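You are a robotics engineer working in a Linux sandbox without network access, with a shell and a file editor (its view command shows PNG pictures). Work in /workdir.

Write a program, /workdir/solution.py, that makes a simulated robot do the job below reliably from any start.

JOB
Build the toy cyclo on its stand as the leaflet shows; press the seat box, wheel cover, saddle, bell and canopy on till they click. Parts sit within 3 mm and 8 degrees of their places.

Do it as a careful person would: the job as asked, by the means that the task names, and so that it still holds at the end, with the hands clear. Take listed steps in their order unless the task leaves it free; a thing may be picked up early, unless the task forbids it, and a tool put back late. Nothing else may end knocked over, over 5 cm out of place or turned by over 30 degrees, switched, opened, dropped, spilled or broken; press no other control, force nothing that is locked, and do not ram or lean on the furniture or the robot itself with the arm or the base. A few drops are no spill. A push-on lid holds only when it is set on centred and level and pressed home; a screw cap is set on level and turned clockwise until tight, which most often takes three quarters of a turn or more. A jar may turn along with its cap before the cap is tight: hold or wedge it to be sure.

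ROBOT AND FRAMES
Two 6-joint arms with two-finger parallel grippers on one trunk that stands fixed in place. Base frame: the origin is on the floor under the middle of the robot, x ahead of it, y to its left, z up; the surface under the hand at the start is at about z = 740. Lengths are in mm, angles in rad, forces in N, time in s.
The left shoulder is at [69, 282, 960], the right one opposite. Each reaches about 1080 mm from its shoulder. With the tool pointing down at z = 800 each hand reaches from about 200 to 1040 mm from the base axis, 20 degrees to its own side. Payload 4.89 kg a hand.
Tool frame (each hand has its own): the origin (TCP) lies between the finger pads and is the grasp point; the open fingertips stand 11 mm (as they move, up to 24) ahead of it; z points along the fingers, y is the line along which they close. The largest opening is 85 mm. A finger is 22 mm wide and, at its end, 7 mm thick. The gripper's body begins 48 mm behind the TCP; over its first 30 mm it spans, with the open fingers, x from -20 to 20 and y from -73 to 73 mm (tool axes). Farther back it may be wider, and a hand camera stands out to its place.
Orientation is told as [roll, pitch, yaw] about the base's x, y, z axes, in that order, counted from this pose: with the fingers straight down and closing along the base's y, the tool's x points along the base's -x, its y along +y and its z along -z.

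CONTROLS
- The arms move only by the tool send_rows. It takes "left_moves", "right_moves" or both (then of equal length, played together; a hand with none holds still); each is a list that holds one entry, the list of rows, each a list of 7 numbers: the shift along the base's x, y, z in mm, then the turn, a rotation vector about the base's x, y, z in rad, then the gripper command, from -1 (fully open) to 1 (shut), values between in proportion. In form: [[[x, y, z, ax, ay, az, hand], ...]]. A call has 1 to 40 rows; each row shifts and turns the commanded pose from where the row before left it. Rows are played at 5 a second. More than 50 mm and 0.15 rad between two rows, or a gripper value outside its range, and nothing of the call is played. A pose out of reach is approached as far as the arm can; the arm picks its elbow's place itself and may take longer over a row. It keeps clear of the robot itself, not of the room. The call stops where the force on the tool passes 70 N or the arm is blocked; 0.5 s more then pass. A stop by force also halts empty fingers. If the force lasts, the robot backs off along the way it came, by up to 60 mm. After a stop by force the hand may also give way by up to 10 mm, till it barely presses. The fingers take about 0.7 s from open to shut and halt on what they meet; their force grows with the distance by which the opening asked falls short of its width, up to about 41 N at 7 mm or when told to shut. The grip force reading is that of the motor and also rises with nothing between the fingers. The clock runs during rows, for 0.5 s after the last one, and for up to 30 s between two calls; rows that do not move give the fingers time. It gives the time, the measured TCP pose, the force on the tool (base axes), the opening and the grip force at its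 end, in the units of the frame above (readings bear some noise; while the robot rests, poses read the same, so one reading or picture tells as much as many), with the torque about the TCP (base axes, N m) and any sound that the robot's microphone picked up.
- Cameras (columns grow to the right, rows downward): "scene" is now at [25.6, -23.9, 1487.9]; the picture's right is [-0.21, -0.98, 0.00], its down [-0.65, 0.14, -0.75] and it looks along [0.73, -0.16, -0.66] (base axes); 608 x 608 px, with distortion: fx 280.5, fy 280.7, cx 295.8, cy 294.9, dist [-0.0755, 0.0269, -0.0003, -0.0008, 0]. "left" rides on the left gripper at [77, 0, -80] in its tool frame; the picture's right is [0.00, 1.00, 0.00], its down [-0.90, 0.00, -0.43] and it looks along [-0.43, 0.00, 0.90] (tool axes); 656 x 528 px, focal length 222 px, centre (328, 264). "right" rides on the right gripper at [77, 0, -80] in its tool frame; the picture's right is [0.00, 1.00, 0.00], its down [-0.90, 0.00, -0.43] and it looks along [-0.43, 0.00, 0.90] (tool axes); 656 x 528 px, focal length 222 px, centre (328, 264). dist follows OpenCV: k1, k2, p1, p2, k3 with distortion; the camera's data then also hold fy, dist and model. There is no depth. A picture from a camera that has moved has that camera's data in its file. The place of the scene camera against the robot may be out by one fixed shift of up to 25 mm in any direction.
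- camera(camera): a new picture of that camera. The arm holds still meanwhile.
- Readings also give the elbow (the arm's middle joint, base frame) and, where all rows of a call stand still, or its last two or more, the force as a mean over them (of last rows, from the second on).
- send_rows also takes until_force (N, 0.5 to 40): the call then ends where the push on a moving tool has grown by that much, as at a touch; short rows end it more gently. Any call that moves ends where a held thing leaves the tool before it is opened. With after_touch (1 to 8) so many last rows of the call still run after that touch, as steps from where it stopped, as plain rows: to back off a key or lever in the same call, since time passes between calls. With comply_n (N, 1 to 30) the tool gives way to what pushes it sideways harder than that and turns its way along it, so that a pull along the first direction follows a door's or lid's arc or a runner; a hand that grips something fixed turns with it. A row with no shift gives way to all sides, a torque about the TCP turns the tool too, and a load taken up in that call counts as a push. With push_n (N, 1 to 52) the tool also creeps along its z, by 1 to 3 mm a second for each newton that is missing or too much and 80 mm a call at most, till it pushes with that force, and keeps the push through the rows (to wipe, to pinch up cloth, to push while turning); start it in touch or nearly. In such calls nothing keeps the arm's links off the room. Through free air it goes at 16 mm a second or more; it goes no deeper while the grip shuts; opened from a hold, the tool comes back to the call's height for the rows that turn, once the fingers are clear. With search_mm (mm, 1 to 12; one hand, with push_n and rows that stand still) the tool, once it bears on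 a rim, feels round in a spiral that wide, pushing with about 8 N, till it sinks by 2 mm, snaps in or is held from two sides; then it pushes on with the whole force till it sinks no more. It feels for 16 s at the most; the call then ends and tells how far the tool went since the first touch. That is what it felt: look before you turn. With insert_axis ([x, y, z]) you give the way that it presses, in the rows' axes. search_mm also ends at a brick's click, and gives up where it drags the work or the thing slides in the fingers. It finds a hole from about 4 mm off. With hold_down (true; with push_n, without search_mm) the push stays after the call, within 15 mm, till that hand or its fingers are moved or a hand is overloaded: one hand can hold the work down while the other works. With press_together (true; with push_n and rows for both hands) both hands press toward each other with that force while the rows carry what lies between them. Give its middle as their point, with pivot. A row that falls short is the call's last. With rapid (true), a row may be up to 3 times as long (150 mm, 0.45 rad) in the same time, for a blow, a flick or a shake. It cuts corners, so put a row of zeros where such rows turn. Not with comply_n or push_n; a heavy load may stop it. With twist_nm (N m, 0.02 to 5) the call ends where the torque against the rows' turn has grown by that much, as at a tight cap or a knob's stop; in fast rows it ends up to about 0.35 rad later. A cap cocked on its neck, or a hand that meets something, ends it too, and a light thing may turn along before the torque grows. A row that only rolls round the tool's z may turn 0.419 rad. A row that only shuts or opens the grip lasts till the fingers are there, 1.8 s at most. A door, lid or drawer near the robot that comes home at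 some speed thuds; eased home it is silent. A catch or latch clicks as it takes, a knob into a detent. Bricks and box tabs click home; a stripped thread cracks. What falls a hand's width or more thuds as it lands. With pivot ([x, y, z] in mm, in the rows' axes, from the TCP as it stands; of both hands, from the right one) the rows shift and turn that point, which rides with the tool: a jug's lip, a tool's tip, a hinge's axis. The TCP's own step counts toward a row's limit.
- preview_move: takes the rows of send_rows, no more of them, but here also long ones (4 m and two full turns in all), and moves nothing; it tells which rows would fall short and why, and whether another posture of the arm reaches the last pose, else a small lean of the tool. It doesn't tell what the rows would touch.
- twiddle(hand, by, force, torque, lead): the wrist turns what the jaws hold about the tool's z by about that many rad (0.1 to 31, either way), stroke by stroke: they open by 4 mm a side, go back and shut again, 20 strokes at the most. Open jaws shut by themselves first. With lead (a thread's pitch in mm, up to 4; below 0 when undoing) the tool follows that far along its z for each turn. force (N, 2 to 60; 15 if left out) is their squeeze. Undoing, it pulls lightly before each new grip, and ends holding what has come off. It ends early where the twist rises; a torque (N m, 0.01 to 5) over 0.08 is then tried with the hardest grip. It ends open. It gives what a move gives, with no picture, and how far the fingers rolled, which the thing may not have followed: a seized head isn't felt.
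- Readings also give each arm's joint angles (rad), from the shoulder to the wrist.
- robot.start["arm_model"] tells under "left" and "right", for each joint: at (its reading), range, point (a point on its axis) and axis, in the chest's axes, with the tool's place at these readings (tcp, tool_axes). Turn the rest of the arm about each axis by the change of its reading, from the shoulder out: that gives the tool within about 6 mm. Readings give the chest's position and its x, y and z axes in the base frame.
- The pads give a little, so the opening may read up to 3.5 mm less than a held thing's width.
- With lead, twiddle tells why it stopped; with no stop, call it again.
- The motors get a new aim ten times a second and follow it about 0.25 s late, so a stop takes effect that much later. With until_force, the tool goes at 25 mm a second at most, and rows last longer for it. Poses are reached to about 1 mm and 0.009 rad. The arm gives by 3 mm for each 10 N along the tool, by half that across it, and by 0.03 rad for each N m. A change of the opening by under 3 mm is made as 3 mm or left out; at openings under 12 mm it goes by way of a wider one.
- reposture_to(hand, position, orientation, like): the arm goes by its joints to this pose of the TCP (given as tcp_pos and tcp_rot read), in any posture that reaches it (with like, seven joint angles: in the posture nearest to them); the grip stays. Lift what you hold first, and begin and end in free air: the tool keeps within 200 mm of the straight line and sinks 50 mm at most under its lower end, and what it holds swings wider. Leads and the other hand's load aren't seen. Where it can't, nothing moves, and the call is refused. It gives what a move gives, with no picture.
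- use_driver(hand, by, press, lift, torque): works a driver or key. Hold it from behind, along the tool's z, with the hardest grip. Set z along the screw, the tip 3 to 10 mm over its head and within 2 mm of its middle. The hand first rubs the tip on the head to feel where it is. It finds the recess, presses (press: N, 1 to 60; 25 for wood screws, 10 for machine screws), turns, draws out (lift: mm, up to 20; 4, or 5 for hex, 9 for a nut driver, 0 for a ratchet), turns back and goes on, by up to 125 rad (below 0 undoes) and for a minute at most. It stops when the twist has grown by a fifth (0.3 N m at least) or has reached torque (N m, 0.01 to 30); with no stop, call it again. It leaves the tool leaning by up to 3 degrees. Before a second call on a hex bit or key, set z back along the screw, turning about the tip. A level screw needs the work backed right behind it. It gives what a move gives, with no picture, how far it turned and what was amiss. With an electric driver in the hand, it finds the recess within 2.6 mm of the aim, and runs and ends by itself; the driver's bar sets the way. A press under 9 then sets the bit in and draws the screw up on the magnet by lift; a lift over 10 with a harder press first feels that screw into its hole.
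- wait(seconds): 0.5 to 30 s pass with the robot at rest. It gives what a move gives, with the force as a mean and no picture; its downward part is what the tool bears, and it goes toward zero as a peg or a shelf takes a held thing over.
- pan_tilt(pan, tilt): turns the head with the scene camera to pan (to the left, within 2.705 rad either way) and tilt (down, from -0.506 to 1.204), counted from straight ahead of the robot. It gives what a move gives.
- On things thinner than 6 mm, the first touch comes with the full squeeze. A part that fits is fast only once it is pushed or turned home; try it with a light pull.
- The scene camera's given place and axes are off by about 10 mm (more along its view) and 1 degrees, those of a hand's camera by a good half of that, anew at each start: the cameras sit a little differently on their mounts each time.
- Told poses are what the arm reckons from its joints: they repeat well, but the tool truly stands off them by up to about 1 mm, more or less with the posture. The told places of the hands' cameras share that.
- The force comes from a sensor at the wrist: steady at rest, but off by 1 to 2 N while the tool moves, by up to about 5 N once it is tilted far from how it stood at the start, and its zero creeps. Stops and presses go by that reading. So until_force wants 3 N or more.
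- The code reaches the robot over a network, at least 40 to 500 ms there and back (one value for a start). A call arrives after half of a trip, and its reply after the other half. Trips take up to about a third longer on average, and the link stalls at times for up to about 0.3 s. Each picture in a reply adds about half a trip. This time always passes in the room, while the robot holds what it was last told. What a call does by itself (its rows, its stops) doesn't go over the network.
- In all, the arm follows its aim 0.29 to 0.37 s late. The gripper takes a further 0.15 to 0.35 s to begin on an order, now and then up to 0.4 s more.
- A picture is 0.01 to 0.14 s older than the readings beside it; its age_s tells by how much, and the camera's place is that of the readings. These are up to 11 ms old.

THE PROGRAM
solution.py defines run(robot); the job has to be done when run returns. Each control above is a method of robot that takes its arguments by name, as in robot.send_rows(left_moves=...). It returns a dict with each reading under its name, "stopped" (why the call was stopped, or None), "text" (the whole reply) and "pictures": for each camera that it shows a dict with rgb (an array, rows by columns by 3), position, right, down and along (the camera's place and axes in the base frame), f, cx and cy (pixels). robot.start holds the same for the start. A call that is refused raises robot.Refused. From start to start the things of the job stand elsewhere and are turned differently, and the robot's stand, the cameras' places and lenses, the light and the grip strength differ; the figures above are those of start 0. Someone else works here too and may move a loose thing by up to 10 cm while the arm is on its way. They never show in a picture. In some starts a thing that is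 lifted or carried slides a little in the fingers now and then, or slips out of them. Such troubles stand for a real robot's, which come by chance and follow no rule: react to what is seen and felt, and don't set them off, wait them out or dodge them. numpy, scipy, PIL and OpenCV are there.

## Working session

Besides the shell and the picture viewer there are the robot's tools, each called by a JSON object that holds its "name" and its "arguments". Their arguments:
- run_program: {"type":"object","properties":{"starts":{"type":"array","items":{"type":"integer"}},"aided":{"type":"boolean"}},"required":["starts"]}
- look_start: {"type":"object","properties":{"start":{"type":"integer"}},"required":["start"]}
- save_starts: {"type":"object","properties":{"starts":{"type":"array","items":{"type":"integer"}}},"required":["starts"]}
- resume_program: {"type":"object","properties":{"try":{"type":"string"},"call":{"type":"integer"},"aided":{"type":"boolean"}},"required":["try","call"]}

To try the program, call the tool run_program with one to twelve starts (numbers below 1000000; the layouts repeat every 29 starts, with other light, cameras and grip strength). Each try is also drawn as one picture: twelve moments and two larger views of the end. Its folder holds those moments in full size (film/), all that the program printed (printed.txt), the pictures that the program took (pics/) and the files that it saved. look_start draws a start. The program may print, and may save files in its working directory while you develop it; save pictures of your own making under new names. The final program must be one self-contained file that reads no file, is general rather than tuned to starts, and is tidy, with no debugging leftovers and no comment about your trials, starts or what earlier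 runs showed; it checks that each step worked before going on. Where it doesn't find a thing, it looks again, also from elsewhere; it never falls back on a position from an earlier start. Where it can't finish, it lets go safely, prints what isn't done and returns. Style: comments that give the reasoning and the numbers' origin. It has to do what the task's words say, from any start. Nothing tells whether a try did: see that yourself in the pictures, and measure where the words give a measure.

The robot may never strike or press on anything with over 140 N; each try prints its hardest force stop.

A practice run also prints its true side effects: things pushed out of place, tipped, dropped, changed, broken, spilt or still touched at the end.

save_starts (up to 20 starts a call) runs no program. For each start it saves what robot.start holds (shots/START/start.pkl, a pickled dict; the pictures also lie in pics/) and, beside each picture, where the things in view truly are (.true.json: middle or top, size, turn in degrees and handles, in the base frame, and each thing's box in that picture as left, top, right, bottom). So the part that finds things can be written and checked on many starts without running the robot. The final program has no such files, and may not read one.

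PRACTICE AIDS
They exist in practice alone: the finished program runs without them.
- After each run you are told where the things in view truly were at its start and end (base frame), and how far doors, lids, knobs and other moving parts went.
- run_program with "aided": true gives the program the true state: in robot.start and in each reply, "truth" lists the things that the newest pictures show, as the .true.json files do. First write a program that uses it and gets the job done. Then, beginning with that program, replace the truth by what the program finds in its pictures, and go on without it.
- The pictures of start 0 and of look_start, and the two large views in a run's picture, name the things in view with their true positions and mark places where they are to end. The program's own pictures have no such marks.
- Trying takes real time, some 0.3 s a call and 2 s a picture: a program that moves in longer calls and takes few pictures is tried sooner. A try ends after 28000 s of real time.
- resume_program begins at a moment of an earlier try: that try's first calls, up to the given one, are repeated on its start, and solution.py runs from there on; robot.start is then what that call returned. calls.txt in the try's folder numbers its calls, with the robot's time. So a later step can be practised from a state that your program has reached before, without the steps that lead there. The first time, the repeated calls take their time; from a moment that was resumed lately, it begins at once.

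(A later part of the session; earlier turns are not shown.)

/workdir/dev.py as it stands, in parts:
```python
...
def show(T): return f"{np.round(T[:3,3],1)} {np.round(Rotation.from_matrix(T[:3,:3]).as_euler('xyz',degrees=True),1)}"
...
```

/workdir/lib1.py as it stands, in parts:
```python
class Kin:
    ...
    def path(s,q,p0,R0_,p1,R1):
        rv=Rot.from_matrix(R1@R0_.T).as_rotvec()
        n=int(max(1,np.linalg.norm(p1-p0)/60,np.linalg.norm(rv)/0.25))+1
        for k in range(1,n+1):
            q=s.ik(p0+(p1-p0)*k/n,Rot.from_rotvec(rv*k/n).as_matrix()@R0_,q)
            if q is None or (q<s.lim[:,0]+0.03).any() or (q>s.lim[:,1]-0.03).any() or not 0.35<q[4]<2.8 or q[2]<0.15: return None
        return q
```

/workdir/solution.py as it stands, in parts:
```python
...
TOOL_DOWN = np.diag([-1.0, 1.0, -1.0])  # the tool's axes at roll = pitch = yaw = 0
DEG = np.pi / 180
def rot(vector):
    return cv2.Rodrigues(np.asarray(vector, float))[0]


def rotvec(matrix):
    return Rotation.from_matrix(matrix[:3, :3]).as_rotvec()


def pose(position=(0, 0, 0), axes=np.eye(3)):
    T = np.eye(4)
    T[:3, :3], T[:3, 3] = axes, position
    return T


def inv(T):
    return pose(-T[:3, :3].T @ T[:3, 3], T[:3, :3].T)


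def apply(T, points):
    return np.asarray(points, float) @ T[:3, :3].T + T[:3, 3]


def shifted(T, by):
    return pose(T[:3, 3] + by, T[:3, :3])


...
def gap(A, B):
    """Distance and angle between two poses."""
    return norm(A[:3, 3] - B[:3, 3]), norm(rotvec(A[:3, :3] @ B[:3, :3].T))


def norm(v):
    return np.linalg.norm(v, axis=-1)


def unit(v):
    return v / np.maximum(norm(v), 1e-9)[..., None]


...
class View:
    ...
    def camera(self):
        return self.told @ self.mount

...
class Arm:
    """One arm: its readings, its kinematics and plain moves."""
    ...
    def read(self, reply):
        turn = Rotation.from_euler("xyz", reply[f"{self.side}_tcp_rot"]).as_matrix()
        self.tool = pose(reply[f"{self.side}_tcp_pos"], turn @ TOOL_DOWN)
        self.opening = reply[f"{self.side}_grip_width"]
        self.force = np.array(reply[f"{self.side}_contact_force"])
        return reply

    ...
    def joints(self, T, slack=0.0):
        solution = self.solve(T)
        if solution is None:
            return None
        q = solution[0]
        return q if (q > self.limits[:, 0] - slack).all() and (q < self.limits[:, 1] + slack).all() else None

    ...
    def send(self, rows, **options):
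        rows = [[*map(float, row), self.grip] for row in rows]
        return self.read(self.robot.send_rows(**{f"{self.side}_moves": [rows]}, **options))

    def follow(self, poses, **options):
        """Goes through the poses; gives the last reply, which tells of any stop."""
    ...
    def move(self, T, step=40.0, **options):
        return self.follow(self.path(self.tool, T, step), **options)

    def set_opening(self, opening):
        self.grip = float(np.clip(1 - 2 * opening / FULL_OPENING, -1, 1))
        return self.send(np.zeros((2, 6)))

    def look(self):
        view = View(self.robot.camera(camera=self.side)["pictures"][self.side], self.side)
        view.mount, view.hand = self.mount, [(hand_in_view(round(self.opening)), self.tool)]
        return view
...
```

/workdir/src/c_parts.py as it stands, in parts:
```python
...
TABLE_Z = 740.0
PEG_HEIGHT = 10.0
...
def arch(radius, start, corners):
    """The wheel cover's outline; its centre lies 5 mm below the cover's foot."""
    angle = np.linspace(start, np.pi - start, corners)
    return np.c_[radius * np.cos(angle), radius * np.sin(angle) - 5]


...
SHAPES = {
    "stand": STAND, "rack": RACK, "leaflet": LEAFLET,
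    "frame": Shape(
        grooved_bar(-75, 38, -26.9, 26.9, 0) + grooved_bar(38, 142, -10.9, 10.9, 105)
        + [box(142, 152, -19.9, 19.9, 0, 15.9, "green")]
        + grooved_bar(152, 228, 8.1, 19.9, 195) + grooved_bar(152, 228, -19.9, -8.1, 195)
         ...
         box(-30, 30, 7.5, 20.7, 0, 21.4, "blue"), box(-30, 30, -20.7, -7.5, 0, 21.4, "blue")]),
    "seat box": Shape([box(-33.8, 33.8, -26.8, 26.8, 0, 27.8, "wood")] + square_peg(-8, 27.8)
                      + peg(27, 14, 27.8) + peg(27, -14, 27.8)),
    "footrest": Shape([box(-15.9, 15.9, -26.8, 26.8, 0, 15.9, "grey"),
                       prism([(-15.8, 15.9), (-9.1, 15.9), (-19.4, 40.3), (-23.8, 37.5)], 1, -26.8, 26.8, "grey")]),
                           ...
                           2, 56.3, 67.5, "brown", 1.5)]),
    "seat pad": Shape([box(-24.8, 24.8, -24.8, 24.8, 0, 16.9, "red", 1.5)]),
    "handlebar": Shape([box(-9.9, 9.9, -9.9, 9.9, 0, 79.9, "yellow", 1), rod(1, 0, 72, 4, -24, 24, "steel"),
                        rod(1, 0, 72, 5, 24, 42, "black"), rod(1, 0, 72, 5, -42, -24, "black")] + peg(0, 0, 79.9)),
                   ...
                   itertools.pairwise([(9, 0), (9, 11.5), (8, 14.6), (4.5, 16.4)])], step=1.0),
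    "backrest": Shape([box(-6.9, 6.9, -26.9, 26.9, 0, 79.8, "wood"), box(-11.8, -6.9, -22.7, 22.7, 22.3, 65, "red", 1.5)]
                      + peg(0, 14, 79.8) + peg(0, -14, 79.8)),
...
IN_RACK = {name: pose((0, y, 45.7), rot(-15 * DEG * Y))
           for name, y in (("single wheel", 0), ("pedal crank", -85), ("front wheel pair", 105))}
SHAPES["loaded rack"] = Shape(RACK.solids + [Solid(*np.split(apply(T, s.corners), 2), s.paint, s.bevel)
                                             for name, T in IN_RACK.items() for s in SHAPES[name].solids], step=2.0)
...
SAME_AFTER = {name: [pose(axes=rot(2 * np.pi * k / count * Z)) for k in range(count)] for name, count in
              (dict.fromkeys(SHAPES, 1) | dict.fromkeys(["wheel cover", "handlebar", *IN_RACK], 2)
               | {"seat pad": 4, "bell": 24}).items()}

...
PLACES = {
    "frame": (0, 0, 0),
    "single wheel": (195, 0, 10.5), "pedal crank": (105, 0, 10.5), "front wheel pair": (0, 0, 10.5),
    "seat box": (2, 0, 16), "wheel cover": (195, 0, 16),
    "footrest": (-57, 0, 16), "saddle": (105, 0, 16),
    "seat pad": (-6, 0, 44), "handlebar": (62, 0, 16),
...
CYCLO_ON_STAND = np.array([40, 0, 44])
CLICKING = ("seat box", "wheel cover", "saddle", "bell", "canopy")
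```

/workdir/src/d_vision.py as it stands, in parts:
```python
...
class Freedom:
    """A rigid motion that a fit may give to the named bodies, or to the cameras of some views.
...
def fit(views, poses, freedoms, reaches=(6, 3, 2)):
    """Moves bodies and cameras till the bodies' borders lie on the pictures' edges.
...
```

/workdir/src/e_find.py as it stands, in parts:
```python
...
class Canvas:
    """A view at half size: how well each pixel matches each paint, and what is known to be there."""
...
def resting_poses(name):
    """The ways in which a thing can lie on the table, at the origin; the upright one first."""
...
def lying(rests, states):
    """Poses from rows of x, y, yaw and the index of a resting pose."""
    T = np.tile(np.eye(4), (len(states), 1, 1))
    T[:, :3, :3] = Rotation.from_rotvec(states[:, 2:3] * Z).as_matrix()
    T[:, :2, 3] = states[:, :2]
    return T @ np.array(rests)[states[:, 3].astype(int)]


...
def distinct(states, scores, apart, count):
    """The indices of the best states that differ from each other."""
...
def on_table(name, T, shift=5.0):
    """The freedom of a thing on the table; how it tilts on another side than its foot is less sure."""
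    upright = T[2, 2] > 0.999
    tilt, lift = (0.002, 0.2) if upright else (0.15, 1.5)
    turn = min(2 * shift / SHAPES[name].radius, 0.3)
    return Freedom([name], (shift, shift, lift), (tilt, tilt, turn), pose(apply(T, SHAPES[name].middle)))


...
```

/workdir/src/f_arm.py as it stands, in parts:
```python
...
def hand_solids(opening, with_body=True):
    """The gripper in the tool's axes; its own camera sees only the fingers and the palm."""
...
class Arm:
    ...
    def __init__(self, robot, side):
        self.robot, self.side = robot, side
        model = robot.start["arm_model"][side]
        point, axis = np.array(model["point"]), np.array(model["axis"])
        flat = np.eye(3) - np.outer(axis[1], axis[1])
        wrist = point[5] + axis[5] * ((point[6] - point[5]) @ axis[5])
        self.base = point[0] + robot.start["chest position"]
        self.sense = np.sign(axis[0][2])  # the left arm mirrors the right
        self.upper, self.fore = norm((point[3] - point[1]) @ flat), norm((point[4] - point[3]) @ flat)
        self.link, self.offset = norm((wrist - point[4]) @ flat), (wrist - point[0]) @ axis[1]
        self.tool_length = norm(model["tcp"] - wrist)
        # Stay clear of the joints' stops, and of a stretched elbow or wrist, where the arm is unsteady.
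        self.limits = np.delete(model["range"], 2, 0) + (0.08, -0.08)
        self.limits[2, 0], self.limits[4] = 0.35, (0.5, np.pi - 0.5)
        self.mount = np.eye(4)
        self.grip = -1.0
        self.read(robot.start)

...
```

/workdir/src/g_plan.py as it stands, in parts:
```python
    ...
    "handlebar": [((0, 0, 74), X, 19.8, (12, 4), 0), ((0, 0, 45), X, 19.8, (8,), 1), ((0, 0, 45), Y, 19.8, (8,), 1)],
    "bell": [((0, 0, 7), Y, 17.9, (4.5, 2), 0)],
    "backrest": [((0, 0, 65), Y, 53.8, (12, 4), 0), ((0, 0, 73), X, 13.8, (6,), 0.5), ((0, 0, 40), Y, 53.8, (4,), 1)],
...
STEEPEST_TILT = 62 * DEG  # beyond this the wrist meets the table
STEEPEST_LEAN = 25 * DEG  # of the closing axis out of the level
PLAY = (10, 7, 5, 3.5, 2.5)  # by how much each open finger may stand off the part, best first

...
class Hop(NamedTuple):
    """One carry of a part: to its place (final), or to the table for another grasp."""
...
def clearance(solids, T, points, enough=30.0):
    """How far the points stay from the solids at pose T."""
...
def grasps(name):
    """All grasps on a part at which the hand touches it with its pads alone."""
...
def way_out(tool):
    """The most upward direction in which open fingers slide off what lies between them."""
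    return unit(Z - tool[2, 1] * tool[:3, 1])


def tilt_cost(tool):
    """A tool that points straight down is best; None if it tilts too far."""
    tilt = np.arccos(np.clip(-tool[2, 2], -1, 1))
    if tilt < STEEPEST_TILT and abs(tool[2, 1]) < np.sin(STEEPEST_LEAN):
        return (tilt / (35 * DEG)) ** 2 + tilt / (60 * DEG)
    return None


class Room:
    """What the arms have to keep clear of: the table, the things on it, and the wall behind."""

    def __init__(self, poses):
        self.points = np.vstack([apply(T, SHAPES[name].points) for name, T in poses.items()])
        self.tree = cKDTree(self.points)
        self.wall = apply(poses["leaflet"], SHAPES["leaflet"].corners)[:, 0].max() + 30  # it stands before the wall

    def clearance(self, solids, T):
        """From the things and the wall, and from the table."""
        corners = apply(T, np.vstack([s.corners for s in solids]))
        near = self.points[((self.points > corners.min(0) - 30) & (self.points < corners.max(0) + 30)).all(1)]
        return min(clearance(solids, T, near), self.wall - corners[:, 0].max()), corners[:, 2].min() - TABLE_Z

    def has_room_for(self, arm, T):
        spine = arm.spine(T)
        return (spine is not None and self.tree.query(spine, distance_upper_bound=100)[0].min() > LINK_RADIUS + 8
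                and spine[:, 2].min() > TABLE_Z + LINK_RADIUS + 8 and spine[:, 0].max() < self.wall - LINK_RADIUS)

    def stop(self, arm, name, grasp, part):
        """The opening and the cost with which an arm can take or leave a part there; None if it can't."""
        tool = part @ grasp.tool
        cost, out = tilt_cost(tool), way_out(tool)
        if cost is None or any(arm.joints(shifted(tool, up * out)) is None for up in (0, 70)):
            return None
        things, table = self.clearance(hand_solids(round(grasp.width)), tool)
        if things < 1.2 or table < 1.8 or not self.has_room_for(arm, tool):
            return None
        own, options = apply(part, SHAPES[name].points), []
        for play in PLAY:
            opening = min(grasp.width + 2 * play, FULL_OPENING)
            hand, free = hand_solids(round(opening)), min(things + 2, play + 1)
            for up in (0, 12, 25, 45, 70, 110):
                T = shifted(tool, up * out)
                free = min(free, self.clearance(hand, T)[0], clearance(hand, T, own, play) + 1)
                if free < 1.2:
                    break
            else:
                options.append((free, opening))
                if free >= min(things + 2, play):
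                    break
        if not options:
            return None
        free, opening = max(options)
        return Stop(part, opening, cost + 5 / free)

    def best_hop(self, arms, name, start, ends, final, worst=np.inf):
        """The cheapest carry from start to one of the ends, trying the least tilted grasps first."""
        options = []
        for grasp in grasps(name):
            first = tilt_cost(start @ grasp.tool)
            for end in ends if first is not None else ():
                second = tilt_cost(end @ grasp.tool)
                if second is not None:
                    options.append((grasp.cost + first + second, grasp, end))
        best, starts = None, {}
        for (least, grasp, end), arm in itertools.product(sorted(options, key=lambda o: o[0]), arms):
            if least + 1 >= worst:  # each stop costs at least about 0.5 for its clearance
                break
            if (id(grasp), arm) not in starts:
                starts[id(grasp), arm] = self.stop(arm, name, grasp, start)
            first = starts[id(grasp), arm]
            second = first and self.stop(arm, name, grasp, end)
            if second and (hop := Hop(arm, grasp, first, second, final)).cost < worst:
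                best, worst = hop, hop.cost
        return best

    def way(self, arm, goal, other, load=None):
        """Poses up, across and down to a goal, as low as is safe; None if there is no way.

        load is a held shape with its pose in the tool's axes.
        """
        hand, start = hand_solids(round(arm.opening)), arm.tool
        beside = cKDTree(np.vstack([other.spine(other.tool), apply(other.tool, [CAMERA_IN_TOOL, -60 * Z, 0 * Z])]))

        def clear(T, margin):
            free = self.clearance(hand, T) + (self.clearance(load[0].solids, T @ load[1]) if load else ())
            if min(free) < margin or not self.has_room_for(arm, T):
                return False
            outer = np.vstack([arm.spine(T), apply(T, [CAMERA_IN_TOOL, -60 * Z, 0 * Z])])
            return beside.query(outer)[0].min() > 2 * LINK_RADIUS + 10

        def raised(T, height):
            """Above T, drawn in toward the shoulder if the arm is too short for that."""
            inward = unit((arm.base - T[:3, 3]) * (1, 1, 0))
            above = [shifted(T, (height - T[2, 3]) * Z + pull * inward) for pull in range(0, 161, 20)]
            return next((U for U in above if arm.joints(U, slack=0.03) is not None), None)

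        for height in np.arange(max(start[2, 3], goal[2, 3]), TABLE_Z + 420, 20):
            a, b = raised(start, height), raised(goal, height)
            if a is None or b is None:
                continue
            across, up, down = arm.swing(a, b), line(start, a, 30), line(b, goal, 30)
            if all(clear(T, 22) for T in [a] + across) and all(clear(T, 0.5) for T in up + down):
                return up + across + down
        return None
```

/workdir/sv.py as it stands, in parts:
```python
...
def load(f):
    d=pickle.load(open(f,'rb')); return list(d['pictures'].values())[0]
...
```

```bash
cd /workdir; python3 - <<'E'
s=open('src/c_parts.py').read()
s=s.replace('"bell": 24}','"bell": 12}')
open('src/c_parts.py','w').write(s)
s=open('src/g_plan.py').read()
s=s.replace('''"bell": [((0, 0, 7), Y, 17.9, (4.5, 2), 0)],''','''"bell": [((0, 0, 7), rot(k * 30 * DEG * Z) @ Y, 17.9, (4.5,), 0) for k in range(6)],''')
s=s.replace('''        if cost is None or any(arm.joints(shifted(tool, up * out)) is None for up in (0, 70)):
            return None
''','''        across = max(-arm.sense * tool[1, 3], 0)  # into the other arm's half, where that one waits
        if cost is None or across > 330 or any(arm.joints(shifted(tool, up * out)) is None for up in (0, LOOK_BACK)):
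            return None
''')
s=s.replace("cost + 5 / free)","cost + 5 / free + across / 400)")
s=s.replace("PLAY = (","LOOK_BACK = 70.0  # from this far a part lies in the middle of the hand's picture\nPLAY = (")
s=s.replace('''    def stop(self, arm''','''    def rise(self, name, part):
        """How far above this pose a part is a good 10 mm clear of everything."""
        return next((up for up in range(16, 120, 3)
                     if min(self.clearance(SHAPES[name].solids, shifted(part, up * Z))) > 11), 120)

    def stop(self, arm''')
open('src/g_plan.py','w').write(s)
E
cat > src/h_job.py <<'E'


# ----------------------------------------------------------------------------
# The job
# ----------------------------------------------------------------------------

SURVEY_Z = TABLE_Z + 320  # the fingertips pass 40 mm above the leaflet
# x, y and forward pitch of the survey's pictures; each sees about 480 mm along x and 1000 along y.
SURVEY = {"left": [(520, 100, 0), (760, 100, 0.2), (760, 380, 0.2), (520, 380, 0)],
          "right": [(520, -170, 0), (760, -170, 0.2), (760, -480, 0.2), (520, -480, 0)]}
# Plainly coloured things first: what is known can't be mistaken for the next thing.
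SEARCH_ORDER = ("leaflet", "loaded rack", "frame", "wheel cover", "seat pad", "canopy", "handlebar",
                "backrest", "seat box", "saddle", "footrest", "bell")
MOUNT_SHIFT, MOUNT_TURN = (4, 4, 8), 0.012  # how far a hand camera may sit from its told place
ENTRY = PEG_HEIGHT + 3  # a part this far above its place is just clear of the pegs


class Trouble(Exception):
    """A step didn't work."""


def plausible(area_share, support):
    """Right finds show 0.4 to 0.95 of their paint and 0.5 to 0.95 of their borders; wrong ones under 0.3."""
    return area_share > 0.22 and support.share > 0.42 and support.borders > 15


class Job:
    def __init__(self, robot):
        self.arms = [Arm(robot, "left"), Arm(robot, "right")]
        self.poses = {}  # of all that is known
        self.built = []  # the parts that sit in their places
        self.held = None  # the part in the hand: its name, the arm, its pose in the tool's axes

    def other(self, arm):
        return self.arms[arm is self.arms[0]]

    def room(self, without=None):
        return Room({name: T for name, T in self.poses.items() if name != without})

    def place(self, name):
        return self.poses["stand"] @ pose(CYCLO_ON_STAND + PLACES[name])

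    def loose(self):
        return [name for name in PLACES if name in self.poses and name not in self.built]

    def freedom(self, name, shift):
        """How a loose thing may differ from its pose; one in the rack can slide and turn on its axle."""
        T = self.poses[name]
        if name in IN_RACK and norm(T[:3, 3] - (self.poses["rack"] @ IN_RACK[name])[:3, 3]) < 8:
            return Freedom([name], (0.7, 2, 0.7), (0.01, 0.05, 0.02), T)
        return on_table(name, T, shift)

    # ---- Moving ------------------------------------------------------------

    def travel(self, arm, goal):
        name, _, grip = self.held if self.held and self.held[1] is arm else (None, None, None)
        way = self.room(without=name).way(arm, goal, self.other(arm), name and (SHAPES[name], grip))
        if way is None:
            raise Trouble(f"no free way for the {arm.side} arm")
        if stopped := arm.follow(way)["stopped"]:
            raise Trouble(stopped)

    def park(self, arm):
        home = pose((400, arm.sense * 490, SURVEY_Z), TOOL_DOWN)
        if gap(arm.tool, home)[0] > 20:
            self.travel(arm, home)

    def look_at(self, arm, point, distance, yaw):
        """A picture of a point, from straight above if the arm reaches there, else from nearer the shoulder."""
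        outward = unit((point - arm.base) * (1, 1, 0))
        room = self.room()
        for pitch, more in itertools.product((0, 0.25, 0.5, 0.75), (0, 60)):
            axes = rot(pitch * np.cross(outward, Z)) @ rot(yaw * Z) @ TOOL_DOWN
            T = pose(point - (distance + more) * axes[:, 2], axes)
            if arm.joints(T) is not None and room.way(arm, T, self.other(arm)):
                self.travel(arm, T)
                return [arm.look()]
        return []

    # ---- Looking -----------------------------------------------------------

    def survey(self, offset):
        """Pictures of the whole table, taken above all that can stand on it."""
        views = []
        for arm in self.arms[::-1]:
            arm.move(pose((460, arm.sense * 490, SURVEY_Z), TOOL_DOWN))
        for arm in self.arms:
            for x, y, pitch in SURVEY[arm.side]:
                arm.move(pose((x + offset[0], y + offset[1], SURVEY_Z), rot(-pitch * Y) @ TOOL_DOWN))
                views.append(arm.look())
        return views

    def calibrate(self, views, names, reaches):
        """Fits the cameras' mounts together with the named things."""
        for view in views:
            view.mount = next(arm.mount for arm in self.arms if arm.side == view.side)
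        mounts = [Freedom([view for view in views if view.side == arm.side], MOUNT_SHIFT, MOUNT_TURN) for arm in self.arms]
        poses, support = fit(views, {name: self.poses[name] for name in names},
                             mounts + [self.freedom(name, 8) for name in names], reaches)
        self.poses.update(poses)
        for arm, mount in zip(self.arms, mounts):
            arm.mount = arm.mount @ mount.motion
        return support

    def recognise(self, canvases, name, fallen=False):
        """Searches pictures for a thing, upright first unless it has fallen; tells whether it was found."""
        known = {other: T for other, T in self.poses.items() if other != name}
        rests = resting_poses(name)
        if name not in PLACES:
            trials = [rests[:1]]
        else:
            trials = [rests] if fallen or name == "saddle" else [rests[:1], rests]
        for trial in trials:
            T, area_share, support = find(canvases, name, known, trial)
            if plausible(area_share, support):
                if name == "loaded rack":
                    self.poses.update({"rack": T} | {part: T @ U for part, U in IN_RACK.items()})
                else:
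                    self.poses[name] = T
                return True
        return False

    def take_stock(self):
        """Finds everything, and measures how the hand cameras truly sit."""
        missing = list(SEARCH_ORDER)
        for offset in ((0, 0), (-60, -50), (40, 50)):
            views = self.survey(offset)
            if "stand" not in self.poses:
                # The stand is large enough to be found before the cameras are calibrated.
                T = find([Canvas(view) for view in views], "stand", {}, resting_poses("stand")[:1])[0]
                if T is None:
                    continue
                self.poses["stand"] = T
                self.calibrate(views, ["stand"], (14, 9, 5, 3))
            canvases = [Canvas(view) for view in views]
            if not self.recognise(canvases, "stand"):
                del self.poses["stand"]
                continue
            missing = [name for name in missing if not self.recognise(canvases, name)]
            if not missing:
                break
        if not {"stand", "leaflet", "rack"} <= set(self.poses):
            raise Trouble("the stand, the rack or the leaflet isn't to be seen")
        # Only pictures with the hand turned tell a shifted camera from a shifted table.
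        middle = apply(self.poses["stand"], SHAPES["stand"].middle)
        for arm in self.arms[::-1]:
            self.park(self.other(arm))
            for yaw in (1.5, -1.5):
                views += self.look_at(arm, middle, 130, yaw)
        self.calibrate(views, [name for name in self.poses if name != "leaflet"], (10, 6, 3, 2))

    def seek(self, name, near, fallen=False):
        """Looks for a part that isn't where it was: round that place, then all over the table."""
        self.poses.pop(name, None)
        if near is not None:
            arm = min(self.arms, key=lambda a: norm(a.base - near))
            self.park(self.other(arm))
            spot = np.r_[near[:2], TABLE_Z]
            views = [view for yaw in (1.0, 0, -1.0) for view in self.look_at(arm, spot, 220, yaw)]
            if views and self.recognise([Canvas(view) for view in views], name, fallen):
                return
        for offset in ((0, 0), (-60, -50)):
            for arm in self.arms:
                self.park(arm)
            if self.recognise([Canvas(view) for view in self.survey(offset)], name, fallen):
                return
        raise Trouble(f"the {name} isn't to be seen")

    def review(self, view, target):
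        """Brings the loose things in a close picture up to date; someone may have moved one."""
        eye = view.camera[:3, 3]
        near = [name for name in self.loose() if name == target or norm(self.poses[name][:3, 3] - eye) < 330]
        poses, support = fit([view], self.poses, [self.freedom(name, 2.5) for name in near], (6, 4, 2))
        gone = [name for name in near if support[name].share < 0.33 and (name == target or support[name].borders > 30)]
        if target not in gone:
            self.poses[target] = poses[target]
        for name in gone:
            print(f"The {name} isn't where it was.")
            self.seek(name, self.poses[name][:3, 3])
        return not gone

    def sight(self, view, name, T, freedom, reaches):
        """Fits a part together with the cyclo so far. Gives its pose, where the cyclo seems shifted to, and support.

        The arm's own error of up to 1 mm shows as that shift, and so drops out.
        """
        cyclo = Freedom(["stand"] + self.built, 1.0, 0.002, pose(self.place(name)[:3, 3]))
        poses, support = fit([view], {**self.poses, name: T}, [freedom, cyclo], reaches)
        return poses[name], poses["stand"] @ inv(self.poses["stand"]), support[name]

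    # ---- Planning ----------------------------------------------------------

    def free_spots(self, name, room):
        """Places for setting a part down, among the things' places and so surely on the table."""
        grid = np.mgrid[380:800:25, -400:400:25].reshape(2, -1).T
        inside = (grid @ self.table[:, :2].T + self.table[:, 2]).max(1) < -SHAPES[name].radius / 2
        grid = grid[inside]
        free = np.minimum(cKDTree(room.points[:, :2]).query(grid)[0] - SHAPES[name].radius, 70)
        score = free - 0.05 * norm(grid - self.poses[name][:2, 3]) - 0.05 * norm(grid - (550, 0))
        states = np.c_[grid, np.zeros((len(grid), 2))]
        return [grid[k] for k in distinct(states, score, 150, 3) if free[k] > 12]

    def plan(self, name):
        """The next carry of a part: straight to its place if a good grasp serves both ends."""
        room, start = self.room(without=name), self.poses[name]
        goals = [self.place(name) @ same for same in SAME_AFTER[name]]
        direct = room.best_hop(self.arms, name, start, goals, True)
        best, worst = direct, direct.cost - 2 if direct else np.inf
        rests = resting_poses(name)
        for rest, spot in itertools.product(rests, self.free_spots(name, room) if worst > 2.5 else []):
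            if best and rest is not rests[0]:
                break
            for yaw in np.arange(8) * np.pi / 4:
                between_ = lying([rest], np.array([[*spot, yaw, 0]]))[0]
                first = room.best_hop(self.arms, name, start, [between_], False, worst - 1)
                second = first and room.best_hop(self.arms, name, between_, goals, True, worst - first.cost)
                if second:
                    best, worst = first, first.cost + second.cost
        if best is None:
            raise Trouble(f"no grasp reaches the {name}")
        return best

    # ---- Handling ----------------------------------------------------------

    def pick_up(self, name, hop):
        """Takes a part; False if it has to be planned anew because things lie otherwise."""
        arm, planned = hop.arm, self.poses[name]
        self.park(self.other(arm))
        if hop.start.opening < arm.opening - 3:
            arm.set_opening(hop.start.opening)
        tool = planned @ hop.grasp.tool
        out = way_out(tool)
        self.travel(arm, shifted(tool, LOOK_BACK * out))
        arm.set_opening(hop.start.opening)
        if not self.review(arm.look(), name):
            return False
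        distance, angle = gap(self.poses[name], planned)
        if distance > 3 or angle > 0.1:
            return False
        tool = self.poses[name] @ hop.grasp.tool
        arm.move(shifted(tool, 50 * out))
        if arm.move(tool, step=5, until_force=5)["stopped"] or gap(arm.tool, tool)[0] > 3:
            arm.move(shifted(arm.tool, LOOK_BACK * out))
            raise Trouble(f"the fingers met something on their way to the {name}")
        if gap(arm.tool, tool)[0] > 0.6:
            arm.move(tool)
        arm.set_opening(0)
        if not -3.5 < arm.opening - hop.grasp.width < 2:
            width = arm.opening
            arm.set_opening(hop.start.opening)
            arm.move(shifted(arm.tool, LOOK_BACK * out))
            raise Trouble(f"the fingers closed to {width:.0f} mm instead of {hop.grasp.width:.0f} on the {name}")
        self.held = name, arm, inv(arm.tool) @ self.poses[name]
        rise = self.room(without=name).rise(name, self.poses[name])
        if stopped := arm.move(shifted(arm.tool, rise * Z), step=12)["stopped"]:
            raise Trouble(stopped)
        return True

    def let_go(self, hop):
        name, arm, grip = self.held
        self.poses[name], self.held = arm.tool @ grip, None
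        arm.set_opening(hop.end.opening)
        arm.move(shifted(arm.tool, LOOK_BACK * way_out(arm.tool)), step=15)

    def measure_grip(self):
        """Measures how the part lies in the fingers, where it may have slid; gives the cyclo's seeming shift."""
        name, arm, grip = self.held
        T = arm.tool @ grip
        sliding = Freedom([name], (3, 0.7, 3), (0.015, 0.06, 0.015), pose(apply(T, SHAPES[name].middle), arm.tool[:3, :3]))
        T, shift, support = self.sight(arm.look(), name, T, sliding, (8, 5, 3, 2))
        self.held = name, arm, inv(arm.tool) @ T
        return shift

    def carry_over(self, goal):
        name, arm, grip = self.held
        rise = self.room(without=name).rise(name, goal)
        self.travel(arm, shifted(goal, rise * Z) @ inv(grip))
        return rise

    def set_down(self, hop):
        goal = hop.end.part
        self.carry_over(goal)
        self.measure_grip()
        name, arm, grip = self.held
        arm.move(shifted(goal, 6 * Z) @ inv(grip), step=8)
        arm.move(shifted(goal, -1.5 * Z) @ inv(grip), step=1, until_force=3)
        self.let_go(hop)

    def line_up(self, goal, height):
        """Brings the held part just over its pegs; gives its place as this arm sees it."""
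        for _ in range(4):
            seen = self.measure_grip() @ goal
            name, arm, grip = self.held
            distance, angle = gap(arm.tool @ grip, shifted(seen, height * Z))
            arm.move(shifted(seen, height * Z) @ inv(grip))
            if height == ENTRY and distance < 1.0 and angle < 1.5 * DEG:
                break
            if height != ENTRY:
                height = ENTRY
                arm.move(shifted(seen, height * Z) @ inv(grip), step=6)
        return seen

    def put_on(self, hop):
        seen = self.line_up(hop.end.part, self.carry_over(hop.end.part))
        name, arm, grip = self.held
        reply = arm.move(shifted(seen, -2 * Z) @ inv(grip), step=1.5, until_force=8)
        print("   down", reply["stopped"], (arm.tool @ grip - seen)[:3, 3].round(2), arm.force, reply["text"][-200:] if "lick" in reply["text"] else "")
        if name in CLICKING:
            for force in (15, 30, 45):
                reply = arm.send(np.zeros((6, 6)), push_n=force)
                print("   push", force, reply["stopped"], (arm.tool @ grip - seen)[:3, 3].round(2), arm.force, [l for l in reply["text"].split("\n") if "lick" in l or "ound" in l], [k for k in reply if "sound" in k])
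                if "lick" in reply["text"]:
                    break
        self.let_go(hop)
        self.poses[name] = hop.end.part
        resting = Freedom([name], 2, 0.04, pose(apply(hop.end.part, SHAPES[name].middle)))
        T, shift, support = self.sight(arm.look(), name, hop.end.part, resting, (6, 4, 2))
        off = inv(shift @ hop.end.part) @ T
        print("   sits", off[:3, 3].round(2), (rotvec(off) / DEG).round(1), round(support.share, 2), support.borders)
        self.built.append(name)

    def build(self):
        self.take_stock()
        self.table = ConvexHull(self.room().points[:, :2]).equations
        for name in PLACES:
            for _ in range(6):
                hop = self.plan(name)
                if self.pick_up(name, hop):
                    self.put_on(hop) if hop.final else self.set_down(hop)
                if name in self.built:
                    break
        for arm in self.arms:
            self.park(arm)


def run(robot):
    Job(robot).build()
E
cat > src/z_dev.py <<'E'


# ---- dev hooks (not part of the final program) ----
import pickle, time, traceback
np.set_printoptions(precision=2, suppress=True, linewidth=170)
def _show(T): return f"{np.round(T[:3,3],1)} {np.round(Rotation.from_matrix(T[:3,:3]).as_euler('xyz',degrees=True),1)}"
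class _Spy:
    def __init__(s, robot): s.r, s.start, s.n, s.truth, s.last = robot, robot.start, 0, {}, None
    def __getattr__(s, k):
        def call(**a):
            d = getattr(s.r, k)(**a); s.n += 1
            for t in d.get('truth', []): s.truth[t['name']] = t
            if k == 'camera': s.last = d['pictures'][a['camera']]
            else:
                s.t = d['time_s']
                if d['stopped'] and 'until_force' not in a: print('   STOP', s.n, d['stopped'][:150])
            return d
        return call
_spy = None; _job = None
def _wrap(cls, k, after):
    f = getattr(cls, k)
    def g(self, *a, **kw):
        t = time.time(); r = f(self, *a, **kw); after(self, a, r, time.time() - t); return r
    setattr(cls, k, g)
def _looked(arm, a, view, t):
    view.n = _spy.n
    pickle.dump(dict(side=arm.side, tool=arm.tool, opening=arm.opening, mount=arm.mount, poses=dict(_job.poses), built=list(_job.built),
                     held=_job.held and (_job.held[0], _job.held[2]), pic={k: v for k, v in _spy.last.items() if k != 'rgb'}), open(f'look{_spy.n:03d}.pkl', 'wb'))
_wrap(Arm, 'look', _looked)
def _planned(j, a, h, t):
    tl = lambda s: round(np.degrees(np.arccos(-(s.part @ h.grasp.tool)[2, 2])))
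    print(f"[{_spy.n}] {a[0]}: {h.arm.side} final={h.final} w={h.grasp.width} open {h.start.opening:.0f}/{h.end.opening:.0f} tilt {tl(h.start)}/{tl(h.end)} cost {h.start.cost:.1f}/{h.end.cost:.1f} cam {(h.grasp.tool[:3,0]).round(1)} at {h.start.part[:2,3].round()} ({t:.1f}s)")
_wrap(Job, 'plan', _planned)
def _sighted(j, a, r, t):
    if j.held:
        d = inv(j.held[1].tool) @ r[0] @ inv(j.held[2]); m = apply(j.held[2], SHAPES[a[1]].middle)
        print(f"   [{a[0].n}] grip change {apply(d, m) - m} {rotvec(d) / DEG} shift {apply(r[1], j.place(a[1])[:3,3]) - j.place(a[1])[:3,3]} sup {r[2].share:.2f}/{r[2].borders:.0f}")
_wrap(Job, 'sight', _sighted)
_wrap(Job, 'calibrate', lambda j, a, r, t: print('   mounts', [_show(x.mount) for x in j.arms], {n[:6]: round(float(q.share), 2) for n, q in r.items()}))
_find = find
def find(c, name, known, rests):
    r = _find(c, name, known, rests)
    if not plausible(*r[1:]) or r[2].share < 0.55 or _job.built: print(f"   find {name} ({len(rests)}) area {r[1]:.2f} edges {r[2].share:.2f}/{r[2].borders:.0f}", r[0] is not None and _show(r[0]))
    return r
_init = Job.__init__
def _new(self, robot):
    global _job
    _job = self; _init(self, robot)
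Job.__init__ = _new
_run = run
def run(robot):
    global _spy
    _spy = _Spy(robot); t = time.time()
    try: _run(_spy)
    except Exception: traceback.print_exc(file=__import__('sys').stdout)
    print(f'calls {_spy.n} sim {_spy.t:.0f}s real {time.time() - t:.0f}s')
E
cat > mk.sh <<'E'
#!/bin/sh
cd /workdir; if [ "$1" = final ]; then cat src/[a-y]_*.py > solution.py; else cat src/[a-z]_*.py > solution.py; fi; python3 -c "import ast;ast.parse(open('solution.py').read())"; wc -l solution.py
E
chmod +x mk.sh; ./mk.sh
cat > t8.py <<'E'
# offline planning on survey data
from dev import *
class R: pass
res=pickle.load(open('fit8.pkl','rb'))
for s in map(int,sys.argv[1:]):
    r=R(); r.start=pickle.load(open('shots/3/start.pkl','rb')); j=Job(r)
    views,te=survey(s)
    for v,m in zip(views,res[s][1]): v.mount=m
    C=[Canvas(v) for v in views]
    for n in ("stand",)+SEARCH_ORDER: assert j.recognise(C,n),n
    pickle.dump(j.poses,open(f'poses{s}.pkl','wb'))
    j.table = ConvexHull(j.room().points[:, :2]).equations
    print(s)
    for n in PLACES:
        for _ in range(3):
            t=time.time(); h=j.plan(n); tl = lambda s: round(np.degrees(np.arccos(-(s.part @ h.grasp.tool)[2, 2])))
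            print(f"  {n}: {h.arm.side} final={h.final} w={h.grasp.width} open {h.start.opening:.0f}/{h.end.opening:.0f} tilt {tl(h.start)}/{tl(h.end)} cost {h.start.cost:.1f}/{h.end.cost:.1f} cam {(h.grasp.tool[:3,0]).round(1)} at {h.start.part[:2,3].round()} ({time.time()-t:.1f}s)")
            j.poses[n]=h.end.part
            if h.final: break
        j.built.append(n)
E
(python3 t8.py 32 > o1.txt 2>&1 &  python3 t8.py 51 > o2.txt 2>&1; wait); cat o1.txt o2.txt
```

```text
1519 solution.py
32
  frame: right final=True w=21.8 open 42/42 tilt 0/0 cost 0.7/0.7 cam [-1.  0.  0.] at [479. 253.] (3.4s)
  single wheel: right final=False w=9.3 open 29/29 tilt 30/45 cost 2.2/2.9 cam [-0.7  0.   0.7] at [660. 375.] (34.2s)
  single wheel: left final=True w=9.3 open 29/29 tilt 0/0 cost 0.8/0.8 cam [-1.  0.  0.] at [455. 100.] (1.8s)
Traceback (most recent call last):
  File "/workdir/t8.py", line 16, in <module>
    t=time.time(); h=j.plan(n); tl = lambda s: round(np.degrees(np.arccos(-(s.part @ h.grasp.tool)[2, 2])))
                     ~~~~~~^^^
  File "/workdir/src/h_job.py", line 220, in plan
    raise Trouble(f"no grasp reaches the {name}")
dev.Trouble: no grasp reaches the pedal crank
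51
  frame: left final=True w=21.8 open 42/42 tilt 7/7 cost 1.4/1.0 cam [-1.   0.  -0.1] at [849. 163.] (3.1s)
  single wheel: left final=False w=9.3 open 29/29 tilt 8/8 cost 1.4/0.7 cam [-1.   0.   0.1] at [860. 275.] (57.7s)
  single wheel: right final=True w=9.3 open 29/29 tilt 0/0 cost 0.5/1.4 cam [-1.  0.  0.] at [680.   0.] (2.1s)
  pedal crank: left final=True w=36 open 56/56 tilt 0/15 cost 1.7/1.4 cam [-1.   0.   0.3] at [775. 276.] (0.8s)
  front wheel pair: left final=True w=9.3 open 29/29 tilt 8/8 cost 1.4/0.9 cam [-1.   0.   0.1] at [965. 275.] (1.6s)
Traceback (most recent call last):
  File "/workdir/t8.py", line 16, in <module>
    t=time.time(); h=j.plan(n); tl = lambda s: round(np.degrees(np.arccos(-(s.part @ h.grasp.tool)[2, 2])))
                     ~~~~~~^^^
  File "/workdir/src/h_job.py", line 220, in plan
    raise Trouble(f"no grasp reaches the {name}")
dev.Trouble: no grasp reaches the seat box
```

```bash
cd /workdir; sed -i 's/-arm.sense \* tool/-arm.outside * tool/' src/g_plan.py; sed -i 's/arm.sense \* 490/arm.outside * 490/' src/h_job.py
sed -i 's/^        self.sense = np.sign(axis\[0\]\[2\])/        self.outside = np.sign(self.base[1])\n&/' src/f_arm.py
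(python3 t8.py 32 > o1.txt 2>&1 &  python3 t8.py 51 > o2.txt 2>&1; wait); cat o1.txt o2.txt
```

```text
32
  frame: left final=True w=21.8 open 42/42 tilt 0/0 cost 0.7/0.7 cam [-1.  0.  0.] at [479. 253.] (3.6s)
  single wheel: left final=True w=9.3 open 29/29 tilt 15/0 cost 1.1/1.1 cam [-1.  0.  0.] at [660. 375.] (2.0s)
  pedal crank: left final=True w=36 open 56/56 tilt 15/0 cost 1.2/0.8 cam [-1.  0.  0.] at [575. 376.] (1.7s)
  front wheel pair: left final=True w=9.3 open 29/29 tilt 8/7 cost 0.7/0.9 cam [-1.   0.   0.1] at [765. 375.] (2.7s)
  seat box: right final=True w=53.6 open 74/59 tilt 0/0 cost 0.5/1.7 cam [-1.  0.  0.] at [ 738. -226.] (2.6s)
  wheel cover: right final=True w=46.8 open 67/67 tilt 0/0 cost 0.6/0.5 cam [ 1. -0.  0.] at [780.  40.] (0.5s)
  footrest: right final=True w=53.6 open 68/74 tilt 0/0 cost 0.6/1.2 cam [-1.  0.  0.] at [ 895. -228.] (1.1s)
  saddle: right final=False w=37.8 open 58/58 tilt 10/5 cost 0.7/0.6 cam [ 0. -0. -1.] at [ 583. -241.] (5.4s)
  saddle: right final=True w=43.2 open 63/63 tilt 40/45 cost 2.5/2.9 cam [ 0.   0.7 -0.7] at [ 555. -322.] (0.3s)
  seat pad: right final=True w=49.6 open 70/64 tilt 0/0 cost 0.5/1.0 cam [-1.  0.  0.] at [ 913. -357.] (2.2s)
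  handlebar: right final=True w=19.8 open 40/40 tilt 0/0 cost 0.5/1.2 cam [-0.  1.  0.] at [ 667. -397.] (1.7s)
  bell: right final=True w=17.9 open 38/38 tilt 0/0 cost 0.5/1.1 cam [-1.  0.  0.] at [ 828. -289.] (2.5s)
  backrest: right final=True w=53.8 open 74/74 tilt 0/0 cost 0.5/0.6 cam [-1.  0.  0.] at [ 707. -312.] (0.5s)
  canopy: right final=True w=53.8 open 74/74 tilt 0/0 cost 0.5/1.0 cam [-1.  0.  0.] at [463. -44.] (1.1s)
51
  frame: left final=True w=21.8 open 42/42 tilt 7/7 cost 1.0/1.2 cam [-1.   0.  -0.1] at [849. 163.] (2.2s)
  single wheel: left final=False w=9.3 open 29/29 tilt 8/8 cost 0.7/0.7 cam [-1.   0.   0.1] at [860. 275.] (22.5s)
  single wheel: right final=True w=9.3 open 29/29 tilt 0/0 cost 0.5/0.8 cam [-1.  0.  0.] at [680.   0.] (1.2s)
  pedal crank: left final=True w=36 open 56/56 tilt 0/15 cost 1.0/1.7 cam [-1.   0.   0.3] at [775. 276.] (0.8s)
  front wheel pair: left final=True w=9.3 open 29/29 tilt 8/8 cost 0.7/0.9 cam [-1.   0.   0.1] at [965. 275.] (1.2s)
  seat box: right final=True w=67.6 open 85/82 tilt 0/0 cost 0.5/0.7 cam [-0.  1.  0.] at [ 939. -354.] (1.4s)
  wheel cover: right final=True w=46.8 open 67/67 tilt 0/0 cost 0.8/0.5 cam [-1.  0.  0.] at [ 928. -212.] (0.6s)
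  footrest: right final=True w=53.6 open 74/74 tilt 0/0 cost 0.5/0.9 cam [-1.  0.  0.] at [ 649. -118.] (1.0s)
Traceback (most recent call last):
  File "/workdir/t8.py", line 16, in <module>
    t=time.time(); h=j.plan(n); tl = lambda s: round(np.degrees(np.arccos(-(s.part @ h.grasp.tool)[2, 2])))
                     ~~~~~~^^^
  File "/workdir/src/h_job.py", line 220, in plan
    raise Trouble(f"no grasp reaches the {name}")
dev.Trouble: no grasp reaches the saddle
```

```bash
cd /workdir; python3 - <<'E'
s=open('src/g_plan.py').read()
a=s.index('def tilt_cost(tool):'); b=s.index('class Room:')
s=s[:a]+'''def tilt_cost(tools):
    """A tool that points straight down is best; endless if it tilts too far."""
    tilt = np.arccos(np.clip(-tools[..., 2, 2], -1, 1))
    usable = (tilt < STEEPEST_TILT) & (np.abs(tools[..., 2, 1]) < np.sin(STEEPEST_LEAN))
    return np.where(usable, (tilt / (35 * DEG)) ** 2 + tilt / (60 * DEG), np.inf)


'''+s[b:]
s=s.replace("if cost is None or across > 330","if across > 330")
a=s.index('    def best_hop('); b=s.index('    def way(')
s=s[:a]+'''    def best_hop(self, arms, name, start, ends, final, worst=np.inf):
        """The cheapest carry from start to one of the ends, trying the least tilted grasps first."""
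        options = grasps(name)
        tools = np.array([grasp.tool for grasp in options])
        # Besides its tilt, each stop costs at least 0.45 for its clearance.
        least = ([grasp.cost + 0.9 for grasp in options] + tilt_cost(start @ tools)
                 + np.array([tilt_cost(end @ tools) for end in ends]))
        best = None
        for (e, g), arm in itertools.product(zip(*np.unravel_index(least.argsort(None), least.shape)), arms):
            if least[e, g] >= worst:
                break
            stops = []
            for part in (start, ends[e]):
                key = arm.side, name, g, part.tobytes()
                if key not in self.stops and None not in stops:
                    self.stops[key] = self.stop(arm, name, options[g], part)
                stops.append(self.stops.get(key))
            if all(stops) and (hop := Hop(arm, options[g], *stops, final)).cost < worst:
                best, worst = hop, hop.cost
        return best

'''+s[b:]
s=s.replace("if key not in self.stops and None not in stops:","if key not in self.stops and all(stops):")
s=s.replace("        self.tree = cKDTree(self.points)\n","        self.tree, self.stops = cKDTree(self.points), {}\n")
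open('src/g_plan.py','w').write(s)
s=open('src/h_job.py').read()
s=s.replace('''        best, worst = direct, direct.cost - 2 if direct else np.inf
''','''        if direct and name in IN_RACK:  # set down, these would roll or tip
            return direct
        best, worst = direct, direct.cost - 2 if direct else np.inf
''')
open('src/h_job.py','w').write(s)
s=open('t8.py').read()
s=s.replace('''    views,te=survey(s)
    for v,m in zip(views,res[s][1]): v.mount=m
    C=[Canvas(v) for v in views]
    for n in ("stand",)+SEARCH_ORDER: assert j.recognise(C,n),n
    pickle.dump(j.poses,open(f'poses{s}.pkl','wb'))
''','''    if not os.path.exists(f'poses{s}.pkl'):
        views,te=survey(s)
        for v,m in zip(views,res[s][1]): v.mount=m
        C=[Canvas(v) for v in views]
        for n in ("stand",)+SEARCH_ORDER: assert j.recognise(C,n),n
        pickle.dump(j.poses,open(f'poses{s}.pkl','wb'))
    j.poses=pickle.load(open(f'poses{s}.pkl','rb'))
''')
open('t8.py','w').write(s)
E
cat > t9.py <<'E'
from dev import *
class R: pass
r=R(); r.start=pickle.load(open('shots/3/start.pkl','rb')); j=Job(r); j.poses=pickle.load(open('poses51.pkl','rb'))
j.table = ConvexHull(j.room().points[:, :2]).equations
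for n in list(PLACES)[:7]: j.poses[n]=j.place(n); j.built.append(n)
n='saddle'; room=j.room(n); print(j.free_spots(n,room), show(j.poses['stand']), show(j.poses[n]), room.wall)
for g in grasps(n):
    T=j.poses[n]@g.tool
    if tilt_cost(T)<9 and g.cost in(0,0.5):
        a=j.arms[1]; s=room.stop(a,n,g,j.poses[n])
        print(g.width,g.tool[:3,2],g.tool[:3,0],a.joints(T) is not None,np.round(room.clearance(hand_solids(round(g.width)),T),1),room.has_room_for(a,T),s and (s.opening,round(s.cost,1)))
E
python3 t9.py
```

```text
[array([655, -75]), array([730, 150]), array([ 680, -250])] [819.9  22.3 739.9] [ -0.   0. -90.] [ 911.1 -521.1  752.7] [ 90.2  -9.3 147.3] 1292.328132947032
43.2 [ 0.   -0.61  0.79] [ 0.   -0.79 -0.61] True [  5.3 -15.1] True None
43.2 [ 0.   -0.61  0.79] [-0.    0.79  0.61] True [ 5.3 -7. ] True None
43.2 [ 0.   -0.71  0.71] [ 0.   -0.71 -0.71] True [ 7.7 -7.1] True None
43.2 [ 0.   -0.71  0.71] [-0.    0.71  0.71] True [ 7.7 -7.1] True None
43.2 [ 0.   -0.79  0.61] [ 0.   -0.61 -0.79] True [20.7 -6.9] True None
43.2 [ 0.   -0.79  0.61] [-0.    0.61  0.79] True [20.7 -6.9] True None
43.2 [ 0.   -0.87  0.5 ] [ 0.   -0.5  -0.87] True [30.  -6.4] True None
43.2 [ 0.   -0.87  0.5 ] [-0.    0.5   0.87] True [30.  -6.4] True None
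43.2 [ 0.   -0.92  0.38] [ 0.   -0.38 -0.92] True [30.  -5.7] True None
43.2 [ 0.   -0.92  0.38] [-0.    0.38  0.92] True [30.  -5.7] True None
43.2 [ 0.   -0.97  0.26] [ 0.   -0.26 -0.97] True [30.  -4.7] True None
43.2 [ 0.   -0.97  0.26] [-0.    0.26  0.97] True [30.  -4.7] True None
43.2 [ 0.   -0.99  0.13] [ 0.   -0.13 -0.99] True [30.  -3.6] True None
43.2 [ 0.   -0.99  0.13] [-0.    0.13  0.99] True [30.  -3.6] True None
43.2 [ 0. -1.  0.] [ 0. -0. -1.] False [30.  -2.3] False None
43.2 [ 0. -1.  0.] [-0.  0.  1.] False [30.  -2.3] False None
43.2 [ 0.   -0.99 -0.13] [ 0.    0.13 -0.99] False [30.  -3.7] False None
43.2 [ 0.   -0.99 -0.13] [ 0.   -0.13  0.99] False [30.  -3.7] False None
43.2 [ 0.   -0.97 -0.26] [ 0.    0.26 -0.97] False [30.  -4.8] False None
43.2 [ 0.   -0.97 -0.26] [ 0.   -0.26  0.97] False [30.  -4.8] False None
43.2 [ 0.   -0.92 -0.38] [ 0.    0.38 -0.92] False [30.  -5.7] False None
43.2 [ 0.   -0.92 -0.38] [ 0.   -0.38  0.92] False [30.  -5.7] False None
43.2 [ 0.   -0.87 -0.5 ] [ 0.    0.5  -0.87] False [30.  -6.4] False None
43.2 [ 0.   -0.87 -0.5 ] [ 0.   -0.5   0.87] False [30.  -6.4] False None
43.2 [ 0.   -0.79 -0.61] [ 0.    0.61 -0.79] False [30.  -6.9] False None
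43.2 [ 0.   -0.79 -0.61] [ 0.   -0.61  0.79] False [30.  -6.9] False None
43.2 [ 0.   -0.71 -0.71] [ 0.    0.71 -0.71] False [30.  -7.1] False None
43.2 [ 0.   -0.71 -0.71] [ 0.   -0.71  0.71] False [30.  -7.1] False None
43.2 [ 0.   -0.61 -0.79] [ 0.    0.79 -0.61] False [30. -7.] False None
43.2 [ 0.   -0.61 -0.79] [ 0.   -0.79  0.61] False [ 30.  -15.8] False None
43.2 [ 0.   -0.5  -0.87] [ 0.    0.87 -0.5 ] False [30.  -6.7] False None
43.2 [ 0.   -0.5  -0.87] [ 0.   -0.87  0.5 ] False [ 30.  -32.7] False None
37.8 [ 0.   -0.5   0.87] [ 0.   -0.87 -0.5 ] True [  2.6 -28.2] True None
37.8 [ 0.   -0.5   0.87] [-0.    0.87  0.5 ] True [ 2.6 -2.9] True None
37.8 [ 0.   -0.61  0.79] [ 0.   -0.79 -0.61] True [  2.  -10.6] True None
37.8 [ 0.   -0.61  0.79] [-0.    0.79  0.61] True [ 2.  -2.5] True None
37.8 [ 0.   -0.71  0.71] [ 0.   -0.71 -0.71] True [ 1.6 -1.9] True None
37.8 [ 0.   -0.71  0.71] [-0.    0.71  0.71] True [ 1.6 -1.9] True None
37.8 [ 0.   -0.79  0.61] [ 0.   -0.61 -0.79] True [ 1.6 -1.2] True None
37.8 [ 0.   -0.79  0.61] [-0.    0.61  0.79] True [ 1.6 -1.2] True None
37.8 [ 0.   -0.87  0.5 ] [ 0.   -0.5  -0.87] True [ 1.9 -0.3] True None
37.8 [ 0.   -0.87  0.5 ] [-0.    0.5   0.87] True [ 1.9 -0.3] True None
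37.8 [ 0.   -0.92  0.38] [ 0.   -0.38 -0.92] True [2.5 0.7] True None
37.8 [ 0.   -0.92  0.38] [-0.    0.38  0.92] True [2.5 0.7] True None
37.8 [ 0.   -0.97  0.26] [ 0.   -0.26 -0.97] True [4.7 1.9] True (42.8, np.float64(2.0))
37.8 [ 0.   -0.97  0.26] [-0.    0.26  0.97] True [4.7 1.9] True (42.8, np.float64(2.0))
37.8 [ 0.   -0.99  0.13] [ 0.   -0.13 -0.99] True [8.8 3.2] True (57.8, np.float64(0.9))
37.8 [ 0.   -0.99  0.13] [-0.    0.13  0.99] True [8.8 3.2] True (57.8, np.float64(0.9))
37.8 [ 0. -1.  0.] [ 0. -0. -1.] True [15.7  4.5] True None
37.8 [ 0. -1.  0.] [-0.  0.  1.] True [15.7  4.5] True None
37.8 [ 0.   -0.99 -0.13] [ 0.    0.13 -0.99] False [21.8  3.2] True None
37.8 [ 0.   -0.99 -0.13] [ 0.   -0.13  0.99] False [21.8  3.2] True None
37.8 [ 0.   -0.97 -0.26] [ 0.    0.26 -0.97] False [27.1  1.9] False None
37.8 [ 0.   -0.97 -0.26] [ 0.   -0.26  0.97] False [27.1  1.9] False None
37.8 [ 0.   -0.92 -0.38] [ 0.    0.38 -0.92] False [30.   0.7] False None
37.8 [ 0.   -0.92 -0.38] [ 0.   -0.38  0.92] False [30.   0.7] False None
37.8 [ 0.   -0.87 -0.5 ] [ 0.    0.5  -0.87] False [30.  -0.3] False None
37.8 [ 0.   -0.87 -0.5 ] [ 0.   -0.5   0.87] False [30.  -0.3] False None
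37.8 [ 0.   -0.79 -0.61] [ 0.    0.61 -0.79] False [30.  -1.2] False None
37.8 [ 0.   -0.79 -0.61] [ 0.   -0.61  0.79] False [30.  -1.2] False None
37.8 [ 0.   -0.71 -0.71] [ 0.    0.71 -0.71] False [30. -2.] False None
37.8 [ 0.   -0.71 -0.71] [ 0.   -0.71  0.71] False [30. -2.] False None
37.8 [ 0.   -0.61 -0.79] [ 0.    0.79 -0.61] False [30.  -2.5] False None
37.8 [ 0.   -0.61 -0.79] [ 0.   -0.79  0.61] False [ 30.  -11.3] False None
```

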